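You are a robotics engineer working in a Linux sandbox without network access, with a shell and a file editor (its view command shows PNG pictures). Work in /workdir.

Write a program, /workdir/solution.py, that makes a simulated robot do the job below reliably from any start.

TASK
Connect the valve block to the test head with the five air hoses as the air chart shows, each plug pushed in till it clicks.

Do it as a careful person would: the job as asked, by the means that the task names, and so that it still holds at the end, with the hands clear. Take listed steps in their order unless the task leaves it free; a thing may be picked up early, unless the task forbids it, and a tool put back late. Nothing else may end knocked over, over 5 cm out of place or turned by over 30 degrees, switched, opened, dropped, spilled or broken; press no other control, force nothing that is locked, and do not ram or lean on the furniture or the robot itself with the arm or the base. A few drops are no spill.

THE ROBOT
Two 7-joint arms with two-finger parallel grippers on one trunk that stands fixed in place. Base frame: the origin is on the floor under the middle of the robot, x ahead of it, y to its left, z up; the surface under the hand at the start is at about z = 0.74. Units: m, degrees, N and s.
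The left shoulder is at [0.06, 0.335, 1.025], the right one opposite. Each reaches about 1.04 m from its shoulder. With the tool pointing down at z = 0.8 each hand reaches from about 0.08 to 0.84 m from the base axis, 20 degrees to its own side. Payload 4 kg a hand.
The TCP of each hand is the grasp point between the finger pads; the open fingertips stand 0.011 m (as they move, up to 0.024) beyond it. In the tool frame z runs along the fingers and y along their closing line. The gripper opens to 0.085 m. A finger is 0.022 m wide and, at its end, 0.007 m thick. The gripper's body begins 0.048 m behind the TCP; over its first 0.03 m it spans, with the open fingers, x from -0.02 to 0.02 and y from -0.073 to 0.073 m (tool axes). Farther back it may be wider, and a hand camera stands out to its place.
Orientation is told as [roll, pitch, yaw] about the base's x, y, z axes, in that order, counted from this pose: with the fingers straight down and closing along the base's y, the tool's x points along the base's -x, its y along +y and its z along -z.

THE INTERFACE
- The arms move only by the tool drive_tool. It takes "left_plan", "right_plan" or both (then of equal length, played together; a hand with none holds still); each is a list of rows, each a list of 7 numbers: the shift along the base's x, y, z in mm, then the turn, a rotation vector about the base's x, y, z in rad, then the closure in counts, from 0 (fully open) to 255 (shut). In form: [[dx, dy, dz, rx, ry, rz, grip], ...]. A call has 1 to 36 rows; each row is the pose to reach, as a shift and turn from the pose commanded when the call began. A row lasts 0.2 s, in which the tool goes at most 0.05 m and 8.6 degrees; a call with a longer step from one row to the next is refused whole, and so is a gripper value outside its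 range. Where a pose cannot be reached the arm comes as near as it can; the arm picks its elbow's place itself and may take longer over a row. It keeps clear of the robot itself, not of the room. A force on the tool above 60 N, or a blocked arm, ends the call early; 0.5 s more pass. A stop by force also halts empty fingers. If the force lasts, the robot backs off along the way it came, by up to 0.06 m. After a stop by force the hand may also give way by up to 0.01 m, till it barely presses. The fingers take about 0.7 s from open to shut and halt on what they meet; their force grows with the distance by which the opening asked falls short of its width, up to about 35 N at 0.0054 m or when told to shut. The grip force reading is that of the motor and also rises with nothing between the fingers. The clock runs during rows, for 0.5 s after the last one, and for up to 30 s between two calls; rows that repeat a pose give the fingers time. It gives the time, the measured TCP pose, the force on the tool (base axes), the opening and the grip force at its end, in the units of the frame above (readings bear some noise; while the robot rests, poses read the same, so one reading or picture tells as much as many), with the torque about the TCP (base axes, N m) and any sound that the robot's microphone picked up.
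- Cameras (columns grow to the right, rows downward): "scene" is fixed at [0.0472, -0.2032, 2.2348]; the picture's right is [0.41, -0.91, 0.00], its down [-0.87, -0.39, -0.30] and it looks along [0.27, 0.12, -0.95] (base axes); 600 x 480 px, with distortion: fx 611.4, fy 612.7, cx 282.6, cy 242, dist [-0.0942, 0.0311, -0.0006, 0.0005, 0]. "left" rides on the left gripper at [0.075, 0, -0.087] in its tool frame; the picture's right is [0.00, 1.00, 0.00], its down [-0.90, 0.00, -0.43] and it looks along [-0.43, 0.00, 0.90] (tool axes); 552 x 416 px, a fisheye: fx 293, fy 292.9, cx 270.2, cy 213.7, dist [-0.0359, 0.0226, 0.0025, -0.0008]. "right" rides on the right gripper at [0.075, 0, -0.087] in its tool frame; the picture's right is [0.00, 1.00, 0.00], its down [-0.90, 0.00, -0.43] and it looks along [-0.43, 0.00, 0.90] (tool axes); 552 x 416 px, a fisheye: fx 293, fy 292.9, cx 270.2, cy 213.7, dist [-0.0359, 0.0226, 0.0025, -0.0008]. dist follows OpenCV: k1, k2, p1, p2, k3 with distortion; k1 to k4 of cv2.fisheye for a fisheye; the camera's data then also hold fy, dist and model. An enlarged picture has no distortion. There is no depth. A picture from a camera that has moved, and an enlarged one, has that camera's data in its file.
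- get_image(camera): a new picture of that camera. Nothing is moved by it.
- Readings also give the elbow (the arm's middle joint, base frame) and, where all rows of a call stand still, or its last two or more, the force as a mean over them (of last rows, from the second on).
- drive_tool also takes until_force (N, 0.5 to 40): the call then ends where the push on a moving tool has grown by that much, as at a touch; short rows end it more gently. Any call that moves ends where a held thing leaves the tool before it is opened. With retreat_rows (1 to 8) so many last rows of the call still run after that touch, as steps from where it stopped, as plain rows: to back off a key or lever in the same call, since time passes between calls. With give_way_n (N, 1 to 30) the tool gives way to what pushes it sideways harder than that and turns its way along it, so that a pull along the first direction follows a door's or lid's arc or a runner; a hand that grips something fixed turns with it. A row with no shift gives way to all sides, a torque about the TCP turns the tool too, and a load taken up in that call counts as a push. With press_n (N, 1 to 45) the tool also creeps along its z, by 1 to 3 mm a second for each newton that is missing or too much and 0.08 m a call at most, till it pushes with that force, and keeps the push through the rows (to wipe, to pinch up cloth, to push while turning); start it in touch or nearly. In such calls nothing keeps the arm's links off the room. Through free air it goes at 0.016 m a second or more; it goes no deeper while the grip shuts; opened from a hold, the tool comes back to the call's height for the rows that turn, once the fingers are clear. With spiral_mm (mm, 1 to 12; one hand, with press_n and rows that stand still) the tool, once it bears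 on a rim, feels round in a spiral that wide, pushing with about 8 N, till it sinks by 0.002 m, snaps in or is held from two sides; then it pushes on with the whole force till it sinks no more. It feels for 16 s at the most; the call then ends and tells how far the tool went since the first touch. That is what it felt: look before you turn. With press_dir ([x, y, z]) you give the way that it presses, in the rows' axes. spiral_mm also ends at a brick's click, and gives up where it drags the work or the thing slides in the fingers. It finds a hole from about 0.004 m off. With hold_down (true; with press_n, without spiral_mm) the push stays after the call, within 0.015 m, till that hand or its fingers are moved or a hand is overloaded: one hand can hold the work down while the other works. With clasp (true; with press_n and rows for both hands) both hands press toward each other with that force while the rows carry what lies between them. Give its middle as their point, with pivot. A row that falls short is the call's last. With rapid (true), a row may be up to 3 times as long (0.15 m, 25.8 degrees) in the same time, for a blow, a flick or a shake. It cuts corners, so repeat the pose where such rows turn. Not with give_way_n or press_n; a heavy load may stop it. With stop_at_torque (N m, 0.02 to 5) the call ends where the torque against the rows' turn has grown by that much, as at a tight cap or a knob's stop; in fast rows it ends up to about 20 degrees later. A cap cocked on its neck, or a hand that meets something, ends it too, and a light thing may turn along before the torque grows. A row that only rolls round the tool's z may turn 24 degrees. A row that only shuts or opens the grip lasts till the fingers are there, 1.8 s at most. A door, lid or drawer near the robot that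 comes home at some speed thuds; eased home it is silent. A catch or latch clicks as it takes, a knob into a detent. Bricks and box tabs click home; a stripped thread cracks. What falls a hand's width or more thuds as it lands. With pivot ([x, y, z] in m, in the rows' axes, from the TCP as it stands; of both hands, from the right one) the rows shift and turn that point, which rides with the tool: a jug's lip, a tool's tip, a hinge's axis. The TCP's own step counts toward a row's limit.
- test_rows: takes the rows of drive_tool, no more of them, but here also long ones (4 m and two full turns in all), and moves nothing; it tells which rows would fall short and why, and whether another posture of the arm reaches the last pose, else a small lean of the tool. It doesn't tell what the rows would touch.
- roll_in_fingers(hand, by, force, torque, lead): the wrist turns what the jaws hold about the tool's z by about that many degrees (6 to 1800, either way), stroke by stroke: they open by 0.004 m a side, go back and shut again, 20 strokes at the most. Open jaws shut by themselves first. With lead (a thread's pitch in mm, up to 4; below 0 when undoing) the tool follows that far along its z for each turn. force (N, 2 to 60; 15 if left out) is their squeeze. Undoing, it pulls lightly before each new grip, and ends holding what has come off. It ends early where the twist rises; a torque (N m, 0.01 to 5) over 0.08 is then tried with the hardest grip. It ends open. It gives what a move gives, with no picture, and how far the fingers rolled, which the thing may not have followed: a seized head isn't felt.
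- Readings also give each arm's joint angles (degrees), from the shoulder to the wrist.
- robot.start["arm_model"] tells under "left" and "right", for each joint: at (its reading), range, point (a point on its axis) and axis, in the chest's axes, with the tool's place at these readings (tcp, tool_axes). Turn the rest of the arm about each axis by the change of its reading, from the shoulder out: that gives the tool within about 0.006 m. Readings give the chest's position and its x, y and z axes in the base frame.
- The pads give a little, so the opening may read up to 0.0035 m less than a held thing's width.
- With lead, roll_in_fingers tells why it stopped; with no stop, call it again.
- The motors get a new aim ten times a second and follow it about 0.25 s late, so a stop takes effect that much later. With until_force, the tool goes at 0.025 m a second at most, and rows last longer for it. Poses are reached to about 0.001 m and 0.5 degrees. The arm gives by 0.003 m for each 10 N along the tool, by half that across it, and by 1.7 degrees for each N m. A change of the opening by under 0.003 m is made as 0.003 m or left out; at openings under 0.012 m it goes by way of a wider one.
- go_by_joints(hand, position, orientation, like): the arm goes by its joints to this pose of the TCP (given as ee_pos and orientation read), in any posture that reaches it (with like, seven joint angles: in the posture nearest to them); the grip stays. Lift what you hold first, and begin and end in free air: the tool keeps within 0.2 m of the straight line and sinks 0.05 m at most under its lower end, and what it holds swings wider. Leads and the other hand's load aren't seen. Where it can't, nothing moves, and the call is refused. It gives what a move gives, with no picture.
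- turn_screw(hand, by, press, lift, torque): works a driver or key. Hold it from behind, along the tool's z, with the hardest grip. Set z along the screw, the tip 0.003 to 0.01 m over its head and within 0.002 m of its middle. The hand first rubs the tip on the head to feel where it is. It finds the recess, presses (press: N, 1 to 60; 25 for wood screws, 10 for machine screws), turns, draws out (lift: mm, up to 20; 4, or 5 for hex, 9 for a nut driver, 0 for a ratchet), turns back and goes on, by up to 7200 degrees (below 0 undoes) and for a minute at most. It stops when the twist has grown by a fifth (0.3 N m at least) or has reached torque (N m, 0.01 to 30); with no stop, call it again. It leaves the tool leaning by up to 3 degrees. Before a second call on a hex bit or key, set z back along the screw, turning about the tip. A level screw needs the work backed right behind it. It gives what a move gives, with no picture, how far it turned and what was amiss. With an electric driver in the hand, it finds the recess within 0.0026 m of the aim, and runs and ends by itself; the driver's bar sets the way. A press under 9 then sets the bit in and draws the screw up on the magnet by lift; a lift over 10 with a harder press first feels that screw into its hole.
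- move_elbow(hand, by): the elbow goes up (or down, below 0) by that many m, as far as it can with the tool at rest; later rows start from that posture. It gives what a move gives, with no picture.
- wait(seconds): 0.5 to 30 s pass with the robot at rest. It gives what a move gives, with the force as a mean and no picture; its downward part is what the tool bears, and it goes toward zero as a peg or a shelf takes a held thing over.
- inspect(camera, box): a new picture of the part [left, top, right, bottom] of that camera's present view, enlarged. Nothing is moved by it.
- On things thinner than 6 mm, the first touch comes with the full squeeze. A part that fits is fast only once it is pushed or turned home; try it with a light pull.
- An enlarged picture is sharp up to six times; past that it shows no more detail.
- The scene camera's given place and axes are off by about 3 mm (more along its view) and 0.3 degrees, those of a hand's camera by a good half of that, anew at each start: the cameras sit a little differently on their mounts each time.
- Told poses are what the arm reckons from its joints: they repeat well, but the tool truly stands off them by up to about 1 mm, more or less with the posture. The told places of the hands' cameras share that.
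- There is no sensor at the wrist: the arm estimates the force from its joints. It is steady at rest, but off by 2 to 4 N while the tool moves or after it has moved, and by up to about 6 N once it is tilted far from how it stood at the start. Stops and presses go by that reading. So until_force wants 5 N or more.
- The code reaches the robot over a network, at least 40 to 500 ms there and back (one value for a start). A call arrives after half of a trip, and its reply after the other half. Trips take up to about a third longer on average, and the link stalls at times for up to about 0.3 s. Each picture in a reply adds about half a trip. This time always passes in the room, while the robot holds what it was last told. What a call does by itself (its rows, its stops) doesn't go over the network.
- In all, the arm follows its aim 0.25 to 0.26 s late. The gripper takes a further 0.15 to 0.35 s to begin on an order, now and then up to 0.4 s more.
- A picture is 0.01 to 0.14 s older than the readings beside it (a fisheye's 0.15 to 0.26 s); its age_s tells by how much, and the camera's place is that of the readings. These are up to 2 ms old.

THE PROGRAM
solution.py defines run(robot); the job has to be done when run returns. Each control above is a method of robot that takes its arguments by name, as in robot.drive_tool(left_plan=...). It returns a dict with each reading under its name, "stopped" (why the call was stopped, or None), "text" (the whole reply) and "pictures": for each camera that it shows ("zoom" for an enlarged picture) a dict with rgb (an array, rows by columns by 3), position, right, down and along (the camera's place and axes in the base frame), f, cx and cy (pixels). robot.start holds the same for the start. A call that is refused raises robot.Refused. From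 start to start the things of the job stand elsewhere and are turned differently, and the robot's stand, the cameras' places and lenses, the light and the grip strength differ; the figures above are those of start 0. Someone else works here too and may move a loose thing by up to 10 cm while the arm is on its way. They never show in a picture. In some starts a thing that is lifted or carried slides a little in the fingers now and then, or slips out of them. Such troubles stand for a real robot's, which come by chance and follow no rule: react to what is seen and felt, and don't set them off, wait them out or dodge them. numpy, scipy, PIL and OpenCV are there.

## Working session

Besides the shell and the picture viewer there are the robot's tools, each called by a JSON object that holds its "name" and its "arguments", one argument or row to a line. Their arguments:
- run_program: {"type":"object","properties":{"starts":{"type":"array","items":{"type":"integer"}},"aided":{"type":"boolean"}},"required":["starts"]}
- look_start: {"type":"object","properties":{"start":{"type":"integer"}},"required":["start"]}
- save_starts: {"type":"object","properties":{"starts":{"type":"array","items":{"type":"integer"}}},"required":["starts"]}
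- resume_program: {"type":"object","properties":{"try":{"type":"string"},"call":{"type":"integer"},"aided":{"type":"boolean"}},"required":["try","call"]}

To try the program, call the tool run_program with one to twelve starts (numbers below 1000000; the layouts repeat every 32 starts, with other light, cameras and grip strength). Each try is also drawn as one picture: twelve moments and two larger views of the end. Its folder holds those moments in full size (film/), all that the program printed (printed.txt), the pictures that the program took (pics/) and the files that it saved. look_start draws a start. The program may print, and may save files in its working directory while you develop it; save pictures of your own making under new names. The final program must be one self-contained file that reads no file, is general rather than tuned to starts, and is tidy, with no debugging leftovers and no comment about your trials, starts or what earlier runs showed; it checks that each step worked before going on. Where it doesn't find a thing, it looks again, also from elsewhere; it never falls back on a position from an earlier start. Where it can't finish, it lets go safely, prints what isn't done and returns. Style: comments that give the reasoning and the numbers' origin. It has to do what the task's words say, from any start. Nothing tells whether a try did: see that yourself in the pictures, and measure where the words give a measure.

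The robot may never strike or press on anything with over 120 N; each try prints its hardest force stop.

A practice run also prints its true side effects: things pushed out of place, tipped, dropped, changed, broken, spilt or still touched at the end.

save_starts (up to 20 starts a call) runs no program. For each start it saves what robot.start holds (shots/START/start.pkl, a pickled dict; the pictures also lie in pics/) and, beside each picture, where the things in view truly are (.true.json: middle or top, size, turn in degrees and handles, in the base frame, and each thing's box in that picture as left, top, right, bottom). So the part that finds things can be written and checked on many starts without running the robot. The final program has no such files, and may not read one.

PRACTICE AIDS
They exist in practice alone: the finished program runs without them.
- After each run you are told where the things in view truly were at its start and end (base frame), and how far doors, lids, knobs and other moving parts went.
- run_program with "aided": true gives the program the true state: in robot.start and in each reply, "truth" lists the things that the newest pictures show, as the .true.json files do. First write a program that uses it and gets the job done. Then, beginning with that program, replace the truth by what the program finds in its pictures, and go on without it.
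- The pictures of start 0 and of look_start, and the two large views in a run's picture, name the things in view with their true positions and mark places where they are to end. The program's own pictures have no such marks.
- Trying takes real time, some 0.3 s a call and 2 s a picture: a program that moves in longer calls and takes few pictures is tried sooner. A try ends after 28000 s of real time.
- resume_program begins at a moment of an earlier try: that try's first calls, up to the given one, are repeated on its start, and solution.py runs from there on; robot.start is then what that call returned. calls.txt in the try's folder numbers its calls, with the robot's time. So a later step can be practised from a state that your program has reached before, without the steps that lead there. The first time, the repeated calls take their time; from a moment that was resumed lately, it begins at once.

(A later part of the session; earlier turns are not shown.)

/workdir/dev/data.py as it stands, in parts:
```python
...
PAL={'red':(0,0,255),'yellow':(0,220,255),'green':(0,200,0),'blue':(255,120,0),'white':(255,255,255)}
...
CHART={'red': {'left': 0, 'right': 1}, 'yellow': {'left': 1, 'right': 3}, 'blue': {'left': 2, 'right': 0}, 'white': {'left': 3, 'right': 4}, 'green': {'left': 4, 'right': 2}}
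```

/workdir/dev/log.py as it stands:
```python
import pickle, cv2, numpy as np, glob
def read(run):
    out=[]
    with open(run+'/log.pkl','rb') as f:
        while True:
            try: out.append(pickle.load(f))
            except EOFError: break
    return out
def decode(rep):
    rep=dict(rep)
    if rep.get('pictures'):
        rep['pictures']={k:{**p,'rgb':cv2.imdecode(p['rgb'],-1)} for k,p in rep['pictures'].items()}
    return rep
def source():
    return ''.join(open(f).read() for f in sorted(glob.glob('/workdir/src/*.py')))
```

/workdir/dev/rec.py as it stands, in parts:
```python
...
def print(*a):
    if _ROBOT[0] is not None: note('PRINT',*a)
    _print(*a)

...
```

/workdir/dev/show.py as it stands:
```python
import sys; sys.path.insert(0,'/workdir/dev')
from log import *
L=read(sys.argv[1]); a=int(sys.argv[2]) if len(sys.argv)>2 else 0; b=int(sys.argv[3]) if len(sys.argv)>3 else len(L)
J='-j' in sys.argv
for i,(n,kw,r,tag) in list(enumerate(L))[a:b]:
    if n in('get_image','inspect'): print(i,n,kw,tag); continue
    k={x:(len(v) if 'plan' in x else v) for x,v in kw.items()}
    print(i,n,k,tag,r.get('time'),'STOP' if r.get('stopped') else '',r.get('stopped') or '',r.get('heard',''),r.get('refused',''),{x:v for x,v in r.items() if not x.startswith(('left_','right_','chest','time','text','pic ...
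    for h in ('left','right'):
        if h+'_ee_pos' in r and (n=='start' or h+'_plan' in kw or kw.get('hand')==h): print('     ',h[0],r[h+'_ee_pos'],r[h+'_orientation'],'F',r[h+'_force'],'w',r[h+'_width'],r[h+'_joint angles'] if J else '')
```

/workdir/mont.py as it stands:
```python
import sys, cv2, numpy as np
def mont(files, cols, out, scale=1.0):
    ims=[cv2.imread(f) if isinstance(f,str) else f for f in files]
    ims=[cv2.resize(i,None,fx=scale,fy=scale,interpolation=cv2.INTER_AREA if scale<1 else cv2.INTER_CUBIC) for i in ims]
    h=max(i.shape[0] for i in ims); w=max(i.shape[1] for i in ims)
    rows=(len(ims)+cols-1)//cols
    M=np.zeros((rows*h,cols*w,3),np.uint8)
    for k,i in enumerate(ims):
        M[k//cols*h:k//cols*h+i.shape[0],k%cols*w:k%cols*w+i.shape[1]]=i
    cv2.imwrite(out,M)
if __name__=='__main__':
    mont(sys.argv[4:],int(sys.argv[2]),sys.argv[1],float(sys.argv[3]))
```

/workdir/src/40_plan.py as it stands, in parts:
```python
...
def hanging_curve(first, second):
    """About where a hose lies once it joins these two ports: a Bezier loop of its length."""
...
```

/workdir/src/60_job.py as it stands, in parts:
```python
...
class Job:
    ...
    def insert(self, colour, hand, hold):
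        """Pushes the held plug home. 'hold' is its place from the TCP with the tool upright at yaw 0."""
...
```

```bash
cd /workdir && python3 dev/show.py runs/013_start3 130 139 -j | cut -c1-300; python3 dev/show.py runs/013_start5 20 26 -j | cut -c1-300; python3 dev/show.py runs/013_start5 150 160 -j | cut -c1-300;  python3 dev/show.py runs/013_start1 38 42 -j | cut -c1-300; python3 -c "
import sys; sys.path.insert(0,'dev')
from log import *
L=read('runs/013_start3')
print(L[136][2]['text'][-900:])
for h in ('left','right'):
    print(h,[ (j['at'],j['range']) for j in L[0][2]['arm_model'][h]['joints']] if 'joints' in L[0][2]['arm_model'][h] else L[0][2]['arm_model'][h])
L=read('runs/013_start5')
print(L[24][2]['text'][-900:]);print(L[155][2]['text'][-900:])
"
```

```text
130 get_image {'camera': 'right'} 
131 drive_tool {'left_plan': 16, 'right_plan': 16}  300.8     {"left joints allow a turn about the tool's z of": [200.0, -250.0], "right joints allow a turn about the tool's z of": [300.0, -150.0]}
      l [0.3027, 0.2202, 0.8895] [-0.2, 0.4, 82.7] F [0.5, 0.3, 1.3] w 0.0849 [-19.2, 14.7, -50.3, 130.3, 16.8, 41.1, 54.4]
      r [0.2718, -0.4724, 0.8899] [-0.4, 0.0, -90.1] F [-0.6, 0.8, -0.7] w 0.0853 [-90.9, 21.5, -70.8, 131.2, 29.1, 45.7, 89.9]
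132 inspect {'camera': 'left', 'box': [211, 32, 331, 152]} 
133 inspect {'camera': 'right', 'box': [209, 32, 329, 152]} 
134 drive_tool {'left_plan': 10, 'right_plan': 10}  305.9     {"left joints allow a turn about the tool's z of": [190.0, -310.0], "right joints allow a turn about the tool's z of": [190.0, -160.0]}
      l [0.2932, 0.1495, 0.7842] [0.1, -0.3, 81.9] F [0.4, 1.3, 0.3] w 0.0245 [16.3, 32.5, -28.6, 133.1, 41.3, 23.4, 18.2]
      r [0.2721, -0.3999, 0.7852] [-0.2, 0.3, -92.8] F [0.6, 1.4, 0.2] w 0.0239 [-67.4, 64.3, -85.6, 144.9, 77.7, 66.6, 13.2]
135 drive_tool {'left_plan': 5, 'until_force': 10}  307.7     {"left joints allow a turn about the tool's z of": [190.0, -310.0]}
      l [0.2939, 0.149, 0.7645] [-0.1, 0.1, 81.9] F [-0.1, 0.9, 1.6] w 0.0245 [20.4, 35.0, -23.0, 134.1, 45.7, 18.2, 14.4]
136 drive_tool {'right_plan': 6, 'until_force': 10}  308.9     {'right hand out of reach, approached as far as the arm can': 'row 2 (row 2: joint 4 at its end (1 is at the shoulder); short by 0.005 m and 0.0 degrees)', "right joints allow a turn about the tool's z of": [210.0, -170.0]}
      r [0.2732, -0.3994, 0.7819] [-0.2, 0.3, -92.8] F [0.3, 0.4, 1.8] w 0.0239 [-66.9, 65.9, -85.9, 144.9, 78.4, 68.0, 12.4]
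137 drive_tool {'left_plan': 2, 'right_plan': 2}  310.1     {"left joints allow a turn about the tool's z of": [190.0, -310.0], "right joints allow a turn about the tool's z of": [210.0, -170.0]}
      l [0.2941, 0.149, 0.7647] [-0.1, 0.1, 81.9] F [-0.1, 0.9, 1.5] w 0.0245 [20.4, 34.9, -23.0, 134.1, 45.7, 18.2, 14.4]
      r [0.2732, -0.3996, 0.7819] [-0.2, 0.2, -92.8] F [0.3, 0.4, 1.9] w 0.0239 [-66.9, 65.9, -85.9, 144.9, 78.4, 68.0, 12.4]
138 drive_tool {'left_plan': 5, 'right_plan': 5}  312.0     {"left joints allow a turn about the tool's z of": [200.0, -240.0], "right joints allow a turn about the tool's z of": [270.0, -180.0]}
      l [0.2936, 0.1491, 0.8889] [-0.2, 0.1, 81.9] F [0.9, 0.5, 0.9] w 0.0245 [-3.4, 19.4, -50.7, 125.7, 21.9, 43.6, 36.3]
      r [0.2728, -0.3997, 0.8901] [-0.2, 0.3, -92.8] F [0.0, 0.0, -0.2] w 0.0239 [-77.6, 55.1, -107.2, 135.9, 53.5, 75.8, 28.1]
20 get_image {'camera': 'right'} 
21 drive_tool {'left_plan': 17, 'right_plan': 17}  26.4     {"left joints allow a turn about the tool's z of": [170.0, -290.0], "right joints allow a turn about the tool's z of": [270.0, -90.0]}
      l [0.3071, 0.3703, 0.89] [0.1, 0.1, 82.6] F [1.1, 0.5, 0.5] w 0.0853 [-25.0, 7.8, -16.9, 133.2, 3.4, 39.5, 102.9]
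      r [0.2409, -0.3226, 0.8899] [0.2, 0.4, -97.7] F [1.4, -1.9, 2.9] w 0.0853 [-94.1, -16.5, -76.5, 142.2, -24.0, 44.3, 118.0]
22 inspect {'camera': 'left', 'box': [211, 32, 331, 152]} 
23 inspect {'camera': 'right', 'box': [207, 35, 327, 155]} 
24 drive_tool {'left_plan': 10, 'right_plan': 10}  29.8     {'right hand out of reach, approached as far as the arm can': 'row 8 (row 8: joint 4 at its end (1 is at the shoulder); short by 0.012 m and 0.0 degrees)', "left joints allow a turn about the tool's z of": [170.0, -340.0], "right joints all
      l [0.2973, 0.2981, 0.8056] [-0.2, 0.0, 85.2] F [0.5, -0.3, 0.4] w 0.0244 [-3.3, 22.0, -13.4, 142.5, 17.8, 16.7, 68.5]
      r [0.2532, -0.2481, 0.8163] [-0.5, -0.4, -94.9] F [1.5, -2.9, 0.2] w 0.0244 [-104.1, -51.7, -86.1, 144.9, -62.2, 61.5, 148.0]
25 drive_tool {'left_plan': 2, 'right_plan': 2}  30.9     {"left joints allow a turn about the tool's z of": [170.0, -340.0], "right joints allow a turn about the tool's z of": [340.0, -60.0]}
      l [0.2973, 0.2983, 0.8057] [-0.2, -0.1, 85.2] F [0.7, -0.3, 0.9] w 0.0244 [-3.2, 22.0, -13.4, 142.5, 17.9, 16.6, 68.4]
      r [0.2533, -0.2481, 0.8164] [-0.5, -0.4, -94.9] F [1.5, -2.8, 0.1] w 0.0244 [-104.1, -51.7, -86.1, 144.9, -62.2, 61.5, 148.0]
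150 get_image {'camera': 'right'} 
151 drive_tool {'left_plan': 12, 'right_plan': 12}  287.4     {"left joints allow a turn about the tool's z of": [60.0, -360.0], "right joints allow a turn about the tool's z of": [350.0, -160.0]}
      l [0.3593, 0.3999, 1.0413] [0.1, -0.1, -0.1] F [1.8, 0.2, -1.2] w 0.0847 [-76.4, 39.7, -107.2, 105.1, 37.8, 89.0, 143.7]
      r [0.4024, -0.2062, 0.8898] [0.0, 0.0, -63.6] F [0.9, -2.6, -0.5] w 0.0853 [-21.9, 32.6, -59.6, 113.9, 35.2, 53.8, 60.6]
152 drive_tool {'right_plan': 8}  289.6     {"right joints allow a turn about the tool's z of": [340.0, -150.0]}
      r [0.4024, -0.2066, 0.783] [-0.1, 0.0, -63.6] F [1.7, -1.2, 0.2] w 0.0171 [-11.6, 43.0, -45.4, 120.4, 51.3, 38.6, 47.1]
153 drive_tool {'right_plan': 5, 'until_force': 10}  291.2     {"right joints allow a turn about the tool's z of": [340.0, -150.0]}
      r [0.4029, -0.2055, 0.7642] [0.0, 0.0, -63.6] F [2.4, -1.0, 3.3] w 0.0171 [-9.5, 44.9, -42.3, 120.9, 54.5, 35.7, 44.3]
154 drive_tool {'right_plan': 2}  292.6     {"right joints allow a turn about the tool's z of": [340.0, -150.0]}
      r [0.4023, -0.2058, 0.7639] [-0.1, 0.0, -63.6] F [1.1, -1.8, 4.5] w 0.0052 [-9.5, 44.9, -42.3, 121.0, 54.5, 35.8, 44.3]
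155 drive_tool {'right_plan': 9}  295.0     {"right joints allow a turn about the tool's z of": [340.0, -170.0]}
      r [0.3217, -0.2048, 0.7714] [1.1, -0.5, -63.3] F [17.6, -0.7, 5.4] w 0.0052 [-1.1, 36.7, -36.7, 135.6, 61.6, 24.7, 28.1]
156 drive_tool {'left_plan': 2}  297.0     {"left joints allow a turn about the tool's z of": [60.0, -360.0]}
      l [0.3592, 0.3996, 1.0406] [0.1, 0.0, 0.0] F [2.2, 0.5, -1.2] w 0.0235 [-76.3, 39.7, -107.2, 105.2, 37.7, 89.0, 143.6]
157 drive_tool {'right_plan': 5}  298.6     {"right joints allow a turn about the tool's z of": [340.0, -150.0]}
      r [0.3938, -0.2066, 0.765] [-1.2, 0.2, -63.8] F [0.0, -1.6, 0.0] w 0.0052 [-9.6, 44.9, -42.9, 121.3, 53.4, 36.7, 44.6]
158 drive_tool {'right_plan': 2}  300.3     {"right joints allow a turn about the tool's z of": [340.0, -150.0]}
      r [0.3937, -0.2066, 0.765] [-1.2, 0.2, -63.8] F [-0.1, -1.6, -0.2] w 0.0241 [-9.6, 44.9, -42.9, 121.3, 53.4, 36.6, 44.6]
159 drive_tool {'right_plan': 5}  301.9     {"right joints allow a turn about the tool's z of": [350.0, -160.0]}
      r [0.3936, -0.2064, 0.8896] [-1.1, 0.2, -63.7] F [1.6, -2.1, 0.0] w 0.0241 [-22.2, 33.0, -60.6, 114.3, 35.1, 54.8, 59.7]
38 drive_tool {'right_plan': 6, 'press_n': 25, 'press_dir': [0.9999969247020492, -0.00248003758927669, 0.0], 'pivot': [0.02458178177390291, 1.282756353720993e-06, -0.022064781502537212]}  62.0   snap  {"right joints allow a turn about the tool's z of": [360.0, -50.0]}
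      r [0.5617, -0.1295, 0.807] [-0.8, 3.0, 0.5] F [-25.3, -5.5, 5.2] w 0.016 [0.4, 55.0, -41.2, 79.5, 36.6, 62.5, 132.6]
39 drive_tool {'left_plan': 2, 'right_plan': 2}  63.4     {"left joints allow a turn about the tool's z of": [60.0, -360.0], "right joints allow a turn about the tool's z of": [360.0, -50.0]}
      l [0.5625, 0.0582, 0.8068] [0.8, 2.5, -0.3] F [1.1, -0.5, 0.0] w 0.0244 [11.2, 56.0, -35.1, 72.5, 31.4, 63.7, 131.2]
      r [0.5632, -0.1262, 0.8066] [-0.7, 2.3, 0.1] F [-21.7, 0.0, 2.4] w 0.0244 [0.7, 54.8, -41.0, 79.8, 36.9, 61.7, 131.7]
40 drive_tool {'left_plan': 4, 'right_plan': 4}  64.9     {"left joints allow a turn about the tool's z of": [50.0, -360.0], "right joints allow a turn about the tool's z of": [360.0, -50.0]}
      l [0.5633, 0.0579, 0.8902] [0.8, 2.4, -0.4] F [-1.3, 0.0, -1.3] w 0.0244 [10.8, 50.4, -37.5, 67.3, 28.4, 73.8, 133.6]
      r [0.5781, -0.1298, 0.8928] [-0.5, 0.4, 0.0] F [1.2, -0.3, -0.4] w 0.0244 [-0.5, 48.7, -43.8, 74.1, 33.6, 70.8, 135.4]
41 drive_tool {'left_plan': 2, 'right_plan': 2}  65.9     {"left joints allow a turn about the tool's z of": [50.0, -360.0], "right joints allow a turn about the tool's z of": [360.0, -50.0]}
      l [0.5632, 0.0577, 0.8898] [0.8, 2.5, -0.3] F [-1.2, 0.1, -1.4] w 0.0244 [10.8, 50.4, -37.5, 67.3, 28.4, 73.8, 133.6]
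      r [0.5779, -0.1297, 0.8924] [-0.5, 0.5, 0.0] F [1.2, -0.2, -0.5] w 0.0244 [-0.5, 48.7, -43.8, 74.1, 33.6, 70.8, 135.4]
ime: 308.9
left_ee_pos: [0.2942, 0.149, 0.7647]
left_orientation: [-0.2, 0.1, 81.9]
left_force: [-0.1, 0.9, 1.6]
left_ft_torque: [-0.37, 0.01, 0.05]
left_width: 0.0245
left_finger_force: 0.1
left_joint angles: [20.4, 34.9, -23.0, 134.1, 45.7, 18.2, 14.4]
left_elbow: [0.286, 0.252, 1.371]
right_ee_pos: [0.2732, -0.3994, 0.7819]
right_orientation: [-0.2, 0.3, -92.8]
right_force: [0.3, 0.4, 1.8]
right_ft_torque: [-0.03, 0.01, -0.09]
right_width: 0.0239
right_finger_force: 0.0
right_joint angles: [-66.9, 65.9, -85.9, 144.9, 78.4, 68.0, 12.4]
right_elbow: [0.199, -0.685, 1.202]
right hand out of reach, approached as far as the arm can: row 2 (row 2: joint 4 at its end (1 is at the shoulder); short by 0.005 m and 0.0 degrees)
right joints allow a turn about the tool's z of: [210.0, -170.0]
chest position: [-0.0001, 0.0001, 1.0248]
chest axes: [[1.0, 0.0, 0.0], [0.0, 1.0, 0.0], [0.0, 0.0, 1.0]]
left {'at': [12.27, 20.14, -24.95, 78.73, 8.4, 83.0, 142.98], 'range': [[-175.0, 175.0], [-126.0, 126.0], [-175.0, 175.0], [2.0, 145.0], [-175.0, 175.0], [-117.0, 117.0], [-175.0, 175.0]], 'point': [[0.06, 0.33, -0.1284], [0.0611, 0.3353, 0.0], [0.1333, 0.3261, 0.1975], [0.2004, 0.3056, 0.396], [0.3621, 0.1762, 0.3713], [0.446, 0.1129, 0.3583], [0.4458, 0.1128, 0.1909]], 'axis': [[0.0, 0.0, -1.0], [0.2126, 0.9772, 0.0], [0.3365, -0.0732, 0.9388], [0.5798, 0.8017, -0.1453], [0.7935, -0.596, -0.1226], [0.6005, 0.7996, -0.0003], [-0.0008, 0.0002, -1.0]], 'slides': [False, False, False, False, False, False, False], 'tcp': [0.4457, 0.1129, 0.0488], 'tool_axes': [[-1.0, -0.002, 0.0008], [-0.002, 1.0, 0.0002], [-0.0008, 0.0002, -1.0]]}
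right {'at': [-30.15, 21.86, -71.75, 87.91, 20.78, 85.24, 137.94], 'range': [[-175.0, 175.0], [-126.0, 126.0], [-175.0, 175.0], [2.0, 145.0], [-175.0, 175.0], [-117.0, 117.0], [-175.0, 175.0]], 'point': [[0.06, -0.33, -0.1284], [0.0573, -0.3346, 0.0], [0.1218, -0.3795, 0.1953], [0.1857, -0.4143, 0.3928], [0.336, -0.2705, 0.3778], [0.4142, -0.1996, 0.369], [0.4141, -0.1995, 0.2016]], 'axis': [[0.0, 0.0, 1.0], [0.5022, 0.8647, 0.0], [-0.322, 0.187, -0.9281], [-0.6049, 0.7135, 0.3536], [-0.7396, -0.668, 0.0827], [-0.6703, 0.7421, 0.0001], [-0.0001, -0.0002, 1.0]], 'slides': [False, False, False, False, False, False, False], 'tcp': [0.4142, -0.1994, 0.0595], 'tool_axes': [[-1.0, -0.0005, -0.0001], [-0.0005, 1.0, 0.0002], [0.0001, 0.0002, -1.0]]}
[-0.2, 0.0, 85.2]
left_force: [0.5, -0.3, 0.4]
left_ft_torque: [0.22, -0.11, -0.1]
left_width: 0.0244
left_finger_force: 0.0
left_joint angles: [-3.3, 22.0, -13.4, 142.5, 17.8, 16.7, 68.5]
left_elbow: [0.216, 0.344, 1.415]
right_ee_pos: [0.2532, -0.2481, 0.8163]
right_orientation: [-0.5, -0.4, -94.9]
right_force: [1.5, -2.9, 0.2]
right_ft_torque: [0.32, 0.23, -0.18]
right_width: 0.0244
right_finger_force: 0.0
right_joint angles: [-104.1, -51.7, -86.1, 144.9, -62.2, 61.5, 148.0]
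right_elbow: [0.13, -0.0031, 1.2801]
right hand out of reach, approached as far as the arm can: row 8 (row 8: joint 4 at its end (1 is at the shoulder); short by 0.012 m and 0.0 degrees)
left joints allow a turn about the tool's z of: [170.0, -340.0]
right joints allow a turn about the tool's z of: [340.0, -60.0]
chest position: [-0.0, 0.0001, 1.0249]
chest axes: [[1.0, 0.0, 0.0], [0.0, 1.0, 0.0], [0.0, 0.0, 1.0]]
time: 295.0
left_ee_pos: [0.3595, 0.3999, 1.0412]
left_orientation: [0.1, -0.1, -0.1]
left_force: [1.9, -0.1, -0.9]
left_ft_torque: [0.02, -0.13, -0.14]
left_width: 0.0847
left_finger_force: 0.0
left_joint angles: [-76.4, 39.7, -107.2, 105.1, 37.8, 89.0, 143.7]
left_elbow: [0.1091, 0.59, 1.352]
right_ee_pos: [0.3217, -0.2048, 0.7714]
right_orientation: [1.1, -0.5, -63.3]
right_force: [17.6, -0.7, 5.4]
right_ft_torque: [-0.09, 0.09, 0.17]
right_width: 0.0052
right_finger_force: 29.2
right_joint angles: [-1.1, 36.7, -36.7, 135.6, 61.6, 24.7, 28.1]
right_elbow: [0.308, -0.3419, 1.364]
right joints allow a turn about the tool's z of: [340.0, -170.0]
chest position: [0.0003, 0.0001, 1.025]
chest axes: [[1.0, 0.0, -0.0003], [0.0, 1.0, 0.0], [0.0003, 0.0, 1.0]]
```

```bash
cd /workdir && python3 - <<'E'
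import sys; sys.path.insert(0,'dev')
from log import *
for d in ('runs/013_start5','runs/013_start3','runs/013_start2'):
    L=read(d); print(d)
    for i,l in enumerate(L[:-1]):
        if l[0]=='drive_tool' and L[i+1][0]=='get_image' and i>14 and i<170:
            r=l[2]; print(i,np.round(r['left_joint angles']).astype(int),r['left_elbow'],np.round(r['right_joint angles']).astype(int),r['right_elbow'])
L=read('runs/013_start3'); print(L[121][2]['text'][-500:], L[121][2]['right_force'],L[120-1][2]['time'],L[121][2]['time'])
print(L[115][2]['text'][-600:])
E
python3 mont.py view/m.png 2 0.9 runs/013_start5/map_{020,056,124,150}.png
```

```text
runs/013_start5
15 [-14 -10 -36 117  16  35 146] [-0.015, 0.3189, 1.4389] [-56  16 -80 103  16  74 153] [0.1121, -0.426, 1.4312]
18 [ -7  10 -38  99   6  74 148] [0.1279, 0.3451, 1.4401] [-56  16 -80 103  16  74 153] [0.1121, -0.426, 1.4312]
27 [ -8  10 -39  99   7  73 147] [0.1299, 0.3471, 1.4402] [-169   -3 -174  105    0   72  175] [0.08, -0.308, 1.445]
36 [-12  11 -44  99   8  73 146] [0.1329, 0.3522, 1.4391] [-171   -3 -175  105    0   72  176] [0.0788, -0.309, 1.445]
45 [-16  12 -49  99   9  74 145] [0.135, 0.3592, 1.438] [ -42   56 -118  103   49  104  105] [0.305, -0.5738, 1.2662]
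54 [-19  13 -53  98  11  74 143] [0.142, 0.3661, 1.436] [ -42   56 -118  103   49  104  106] [0.3052, -0.575, 1.264]
76 [-30  19 -72  99  19  76 134] [0.1709, 0.405, 1.4241] [ -47   49 -112  103   45   98  113] [0.267, -0.5691, 1.303]
86 [-31  23 -77  98  23  77 130] [0.1879, 0.42, 1.4159] [ -47   49 -112  103   45   97  112] [0.2651, -0.5698, 1.303]
96 [-33  27 -84  99  27  80 124] [0.2089, 0.4401, 1.4029] [ -51   42 -106  103   40   90  121] [0.2231, -0.5531, 1.3428]
122 [-33  29 -87  98  30  81 122] [0.2221, 0.4491, 1.394] [ -52   40 -104  103   39   89  123] [0.2151, -0.549, 1.3501]
148 [-33  29 -86  99  30  81 122] [0.2199, 0.447, 1.3959] [ -54   36 -100  103   35   86  128] [0.1929, -0.5309, 1.3701]
runs/013_start3
16 [ -5  10 -35  99   6  73 148] [0.1252, 0.3419, 1.4401] [-57  22 -87 103  23  77 144] [0.1339, -0.464, 1.4169]
42 [-13  11 -45  99   8  73 146] [0.133, 0.3542, 1.439] [-57  23 -89 103  24  78 143] [0.138, -0.471, 1.4139]
66 [-20  13 -54  99  11  74 143] [0.142, 0.3679, 1.436] [-57  26 -92 103  26  79 139] [0.147, -0.484, 1.4068]
76 [-15  12 -48  99   9  73 145] [0.1352, 0.3578, 1.438] [-56  28 -93 103  28  80 137] [0.154, -0.494, 1.401]
102 [-23  14 -59  99  13  74 141] [0.1469, 0.376, 1.4339] [-57  27 -93 103  28  80 138] [0.152, -0.492, 1.402]
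128 [-30  20 -72  99  20  76 133] [0.1731, 0.406, 1.4229] [-56  28 -93 103  28  80 138] [0.1551, -0.493, 1.401]
139 [-32  26 -82  98  27  79 125] [0.2059, 0.4352, 1.406] [ -45   53 -115  103   47  101  109] [0.286, -0.573, 1.2839]
150 [-33  31 -89  98  32  82 119] [0.232, 0.4549, 1.3879] [ -44   52 -115  103   47  101  108] [0.2851, -0.572, 1.2861]
161 [-32  34 -92  98  34  84 116] [0.2469, 0.462, 1.378] [ -45   53 -115  103   47  101  109] [0.2841, -0.5741, 1.2851]
runs/013_start2
16 [  0  27 -41  80  18  80 139] [0.2471, 0.3381, 1.402] [-43  31 -69  87  29  82 152] [0.207, -0.4789, 1.3899]
42 [ -4  29 -49  79  22  81 135] [0.26, 0.3511, 1.3939] [-43  31 -69  87  29  82 153] [0.2059, -0.48, 1.39]
65 [ -5  30 -51  79  23  82 135] [0.2641, 0.3558, 1.3921] [-43  30 -69  87  28  82 153] [0.2043, -0.4779, 1.391]
91 [ -7  31 -55  79  25  83 132] [0.271, 0.364, 1.387] [-43  30 -69  88  28  82 152] [0.204, -0.4781, 1.391]
117 [ -7  31 -55  79  25  83 133] [0.2718, 0.3632, 1.387] [-43  30 -68  87  28  82 153] [0.2039, -0.476, 1.392]
127 [ -8  32 -58  79  27  83 131] [0.2767, 0.369, 1.3829] [-45  36 -78  87  35  86 146] [0.221, -0.5082, 1.371]
137 [ -7  32 -56  79  26  82 132] [0.273, 0.364, 1.3859] [-46  36 -79  87  35  86 146] [0.2219, -0.5111, 1.3691]
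force: [-7.6, 6.9, -5.0]
right_mean force: [-7.35, 0.43, 0.08]
right_ft_torque: [0.21, -0.01, 0.1]
right_width: 0.0161
right_finger_force: 31.0
right_joint angles: [-10.4, 56.8, -59.2, 93.4, 51.7, 63.4, 117.3]
right_elbow: [0.402, -0.4021, 1.2601]
right joints allow a turn about the tool's z of: [360.0, -70.0]
the right tool went since the first touch: [0.0046, -0.0007, 0.0005]
chest position: [-0.0007, 0.0001, 1.0249]
chest axes: [[1.0, 0.0, 0.0007], [0.0, 1.0, -0.0002], [-0.0007, 0.0002, 1.0]] [-7.6, 6.9, -5.0] 262.5 281.4
rce: [0.2, 1.6, 0.8]
right_mean force: [-0.32, 0.43, 0.29]
right_ft_torque: [-0.23, -0.02, -0.12]
right_width: 0.0161
right_finger_force: 31.1
right_joint angles: [-13.7, 48.2, -65.7, 102.6, 49.4, 63.3, 110.4]
right_elbow: [0.3591, -0.4119, 1.3088]
left joints allow a turn about the tool's z of: [70.0, -360.0]
the left tool went since the first touch: [0.0053, 0.0, 0.0003]
chest position: [-0.0, 0.0, 1.0248]
chest axes: [[1.0, 0.0, 0.0], [0.0, 1.0, 0.0], [0.0, 0.0, 1.0]]
stopped in row 3 (left hand): it sank and bears again, or is held from two sides; the commanded pose is now the measured one
```

View /workdir/view/m.png

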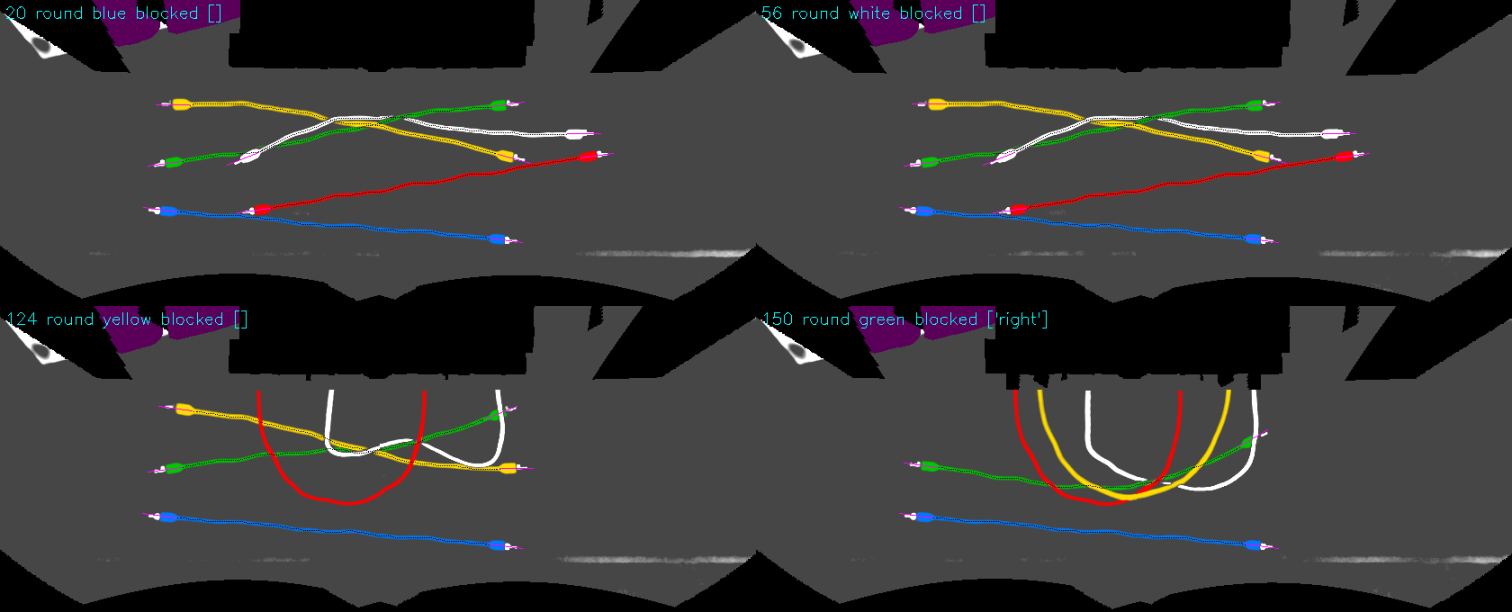

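```bash
cd /workdir && python3 - <<'E'
import sys; sys.path.insert(0,'dev')
from log import *
L=read('runs/013_start5')
for i,l in enumerate(L):
    if l[2].get('heard'): print(i,'heard',l[2]['heard'])
    for t in l[2].get('truth',[]):
        if t['name']=='white hose plug' and t['centre'][1]<-0.2 and i>70: print(i,t['centre'],t['yaw'],t.get('tilt'))
E
cat runs/013_start5/calls.txt | tail -12 | cut -c1-250; ls runs/013_start5/film
```

```text
70 heard snap
71 [0.491, -0.252, 0.792] 90.0 89
72 [0.491, -0.252, 0.792] 90.0 89
73 heard snap
73 [0.52, -0.252, 0.793] 90.0 88
74 [0.52, -0.252, 0.793] 90.0 88
75 [0.52, -0.252, 0.793] 90.0 88
76 [0.52, -0.252, 0.793] 90.0 88
77 [0.52, -0.252, 0.793] 90.0 88
78 [0.52, -0.252, 0.793] 90.0 88
79 [0.52, -0.252, 0.793] 90.0 88
80 [0.52, -0.252, 0.793] 90.0 88
81 [0.52, -0.252, 0.793] 90.0 88
82 [0.52, -0.252, 0.793] 90.0 88
83 [0.52, -0.252, 0.793] 90.0 88
84 [0.52, -0.252, 0.793] 90.0 88
85 [0.52, -0.252, 0.793] 90.0 88
86 [0.52, -0.252, 0.792] 90.0 88
87 [0.52, -0.252, 0.792] 90.0 88
88 [0.52, -0.252, 0.792] 90.0 88
89 [0.52, -0.252, 0.792] 90.0 88
90 [0.52, -0.252, 0.792] 90.0 88
91 [0.52, -0.252, 0.792] 90.0 88
92 [0.52, -0.252, 0.792] 90.0 88
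93 [0.52, -0.252, 0.792] 90.0 88
94 [0.52, -0.252, 0.792] 90.0 88
95 [0.52, -0.252, 0.792] 90.0 88
96 [0.52, -0.252, 0.792] 90.0 88
97 [0.52, -0.252, 0.792] 90.0 88
98 [0.52, -0.252, 0.792] 90.0 88
99 [0.52, -0.252, 0.792] 90.0 88
100 [0.52, -0.252, 0.792] 90.0 88
101 [0.52, -0.252, 0.792] 90.0 88
102 [0.52, -0.252, 0.792] 90.0 88
103 [0.52, -0.252, 0.792] 90.0 88
104 [0.52, -0.252, 0.792] 90.0 88
105 [0.52, -0.252, 0.792] 90.0 88
106 [0.52, -0.252, 0.792] 90.0 88
107 [0.52, -0.252, 0.792] 90.0 88
108 [0.52, -0.252, 0.792] 90.0 88
109 [0.52, -0.252, 0.792] 90.0 88
110 [0.52, -0.252, 0.792] 90.0 88
111 [0.52, -0.252, 0.792] 90.0 88
112 heard snap
112 [0.52, -0.252, 0.792] 90.0 88
113 [0.52, -0.252, 0.792] 90.0 88
114 [0.52, -0.252, 0.792] 90.0 88
115 [0.52, -0.252, 0.792] 90.0 88
116 [0.52, -0.252, 0.792] 90.0 88
117 [0.52, -0.252, 0.792] 90.0 88
118 heard snap
118 [0.52, -0.252, 0.792] 90.0 88
119 [0.52, -0.252, 0.792] 90.0 88
120 [0.52, -0.252, 0.792] 90.0 88
121 [0.52, -0.252, 0.792] 90.0 88
122 [0.52, -0.252, 0.792] 90.0 88
123 [0.52, -0.252, 0.792] 90.0 88
124 [0.52, -0.252, 0.792] 90.0 88
125 [0.52, -0.252, 0.792] 90.0 88
126 [0.52, -0.252, 0.792] 90.0 88
127 [0.52, -0.252, 0.792] 90.0 88
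128 [0.52, -0.252, 0.792] 91.0 89
129 [0.52, -0.252, 0.792] 91.0 89
130 [0.52, -0.252, 0.792] 92.0 91
131 [0.52, -0.252, 0.792] 92.0 91
132 [0.52, -0.252, 0.792] 91.0 89
133 [0.52, -0.252, 0.792] 91.0 89
134 [0.52, -0.252, 0.792] 91.0 89
135 [0.52, -0.252, 0.792] 91.0 89
136 [0.52, -0.252, 0.792] 91.0 89
137 [0.52, -0.252, 0.792] 91.0 89
138 heard snap
138 [0.52, -0.252, 0.792] 91.0 89
139 [0.52, -0.252, 0.792] 91.0 89
140 [0.52, -0.252, 0.792] 91.0 89
141 [0.52, -0.252, 0.792] 91.0 89
142 [0.52, -0.252, 0.792] 91.0 89
143 [0.52, -0.252, 0.792] 91.0 89
144 heard snap
144 [0.52, -0.252, 0.792] 91.0 89
145 [0.52, -0.252, 0.792] 91.0 89
146 [0.52, -0.252, 0.792] 91.0 89
147 [0.52, -0.252, 0.792] 91.0 89
148 [0.52, -0.252, 0.792] 91.0 89
149 [0.52, -0.252, 0.792] 91.0 89
150 [0.52, -0.252, 0.792] 91.0 89
151 [0.52, -0.252, 0.792] 91.0 89
152 [0.52, -0.252, 0.792] 91.0 89
153 [0.52, -0.252, 0.792] 91.0 89
154 [0.52, -0.252, 0.792] 91.0 89
155 [0.517, -0.251, 0.791] 87.0 94
156 [0.516, -0.251, 0.791] 87.0 94
157 [0.516, -0.252, 0.791] 89.0 92
158 [0.516, -0.252, 0.791] 89.0 92
159 [0.516, -0.252, 0.791] 89.0 92
148 282.2 s drive_tool
149 282.3 s get_image
150 282.5 s get_image
151 287.4 s drive_tool
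152 289.6 s drive_tool
153 291.2 s drive_tool
154 292.6 s drive_tool
155 295.0 s drive_tool
156 297.0 s drive_tool
157 298.6 s drive_tool
158 300.3 s drive_tool
159 301.9 s drive_tool
00_0s.png
01_20s.png
02_40s.png
03_57s.png
04_77s.png
05_99s.png
06_120s.png
07_146s.png
08_178s.png
09_212s.png
10_253s.png
11_302s.png
```

```bash
cd /workdir && cat > t11.py <<'E'
exec(open('dev/data.py').read())
im=np.full((1000,1400,3),60,np.uint8)
for k,d in enumerate(['runs/011_start0','runs/013_start1','runs/013_start2','runs/013_start3']):
    L=read(d); T={}
    for l in L:
        for t in l[2].get('truth',[]):
            if 'air hose' in t['name']: T[t['name']]=t
    xp={0:.53,1:.58,2:.63,3:.53}[k]; ym={0:-.05,1:0,2:-.1,3:-.05}[k]
    if k==0: print({a:(b if a!='corners' else len(b)) for a,b in T['red air hose'].items()}, T['red air hose']['corners'])
    for n,t in T.items():
        c=np.array(t['corners']); col=PAL[n.split()[0]]
        cv2.polylines(im,[np.int32(np.c_[700-(c[:,1]-ym)*2500,50+(xp-c[:,0])*2500])],False,col,1)
        cv2.polylines(im,[np.int32(np.c_[100+(xp-c[:,0])*2500,950-(c[:,2]-0.74)*2500])],False,col,1)
for c,p in CHART.items():
    h=hanging_curve(np.array([0,0.13+(2-p['left'])*.036,0]),np.array([0,-0.13+(2-p['right'])*.036,0]))
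    for q in h[::3]: cv2.circle(im,(int(700-q[1]*2500),int(50-q[0]*2500)),2,PAL[c],-1)
for d in np.arange(0,0.3,0.05): cv2.line(im,(int(100+d*2500),950),(int(100+d*2500),960),(255,255,255)); cv2.line(im,(100,int(50+d*2500)),(110,int(50+d*2500)),(255,255,255))
cv2.imwrite('view/m.png',im)
E
python3 t11.py
```

```text
{'name': 'red air hose', 'centre': [0.397, -0.022, 0.769], 'corners': 4, 'top_z': 0.792} [[0.428, 0.125, 0.777], [0.348, -0.132, 0.761], [0.499, -0.144, 0.792], [0.499, 0.152, 0.792]]
```

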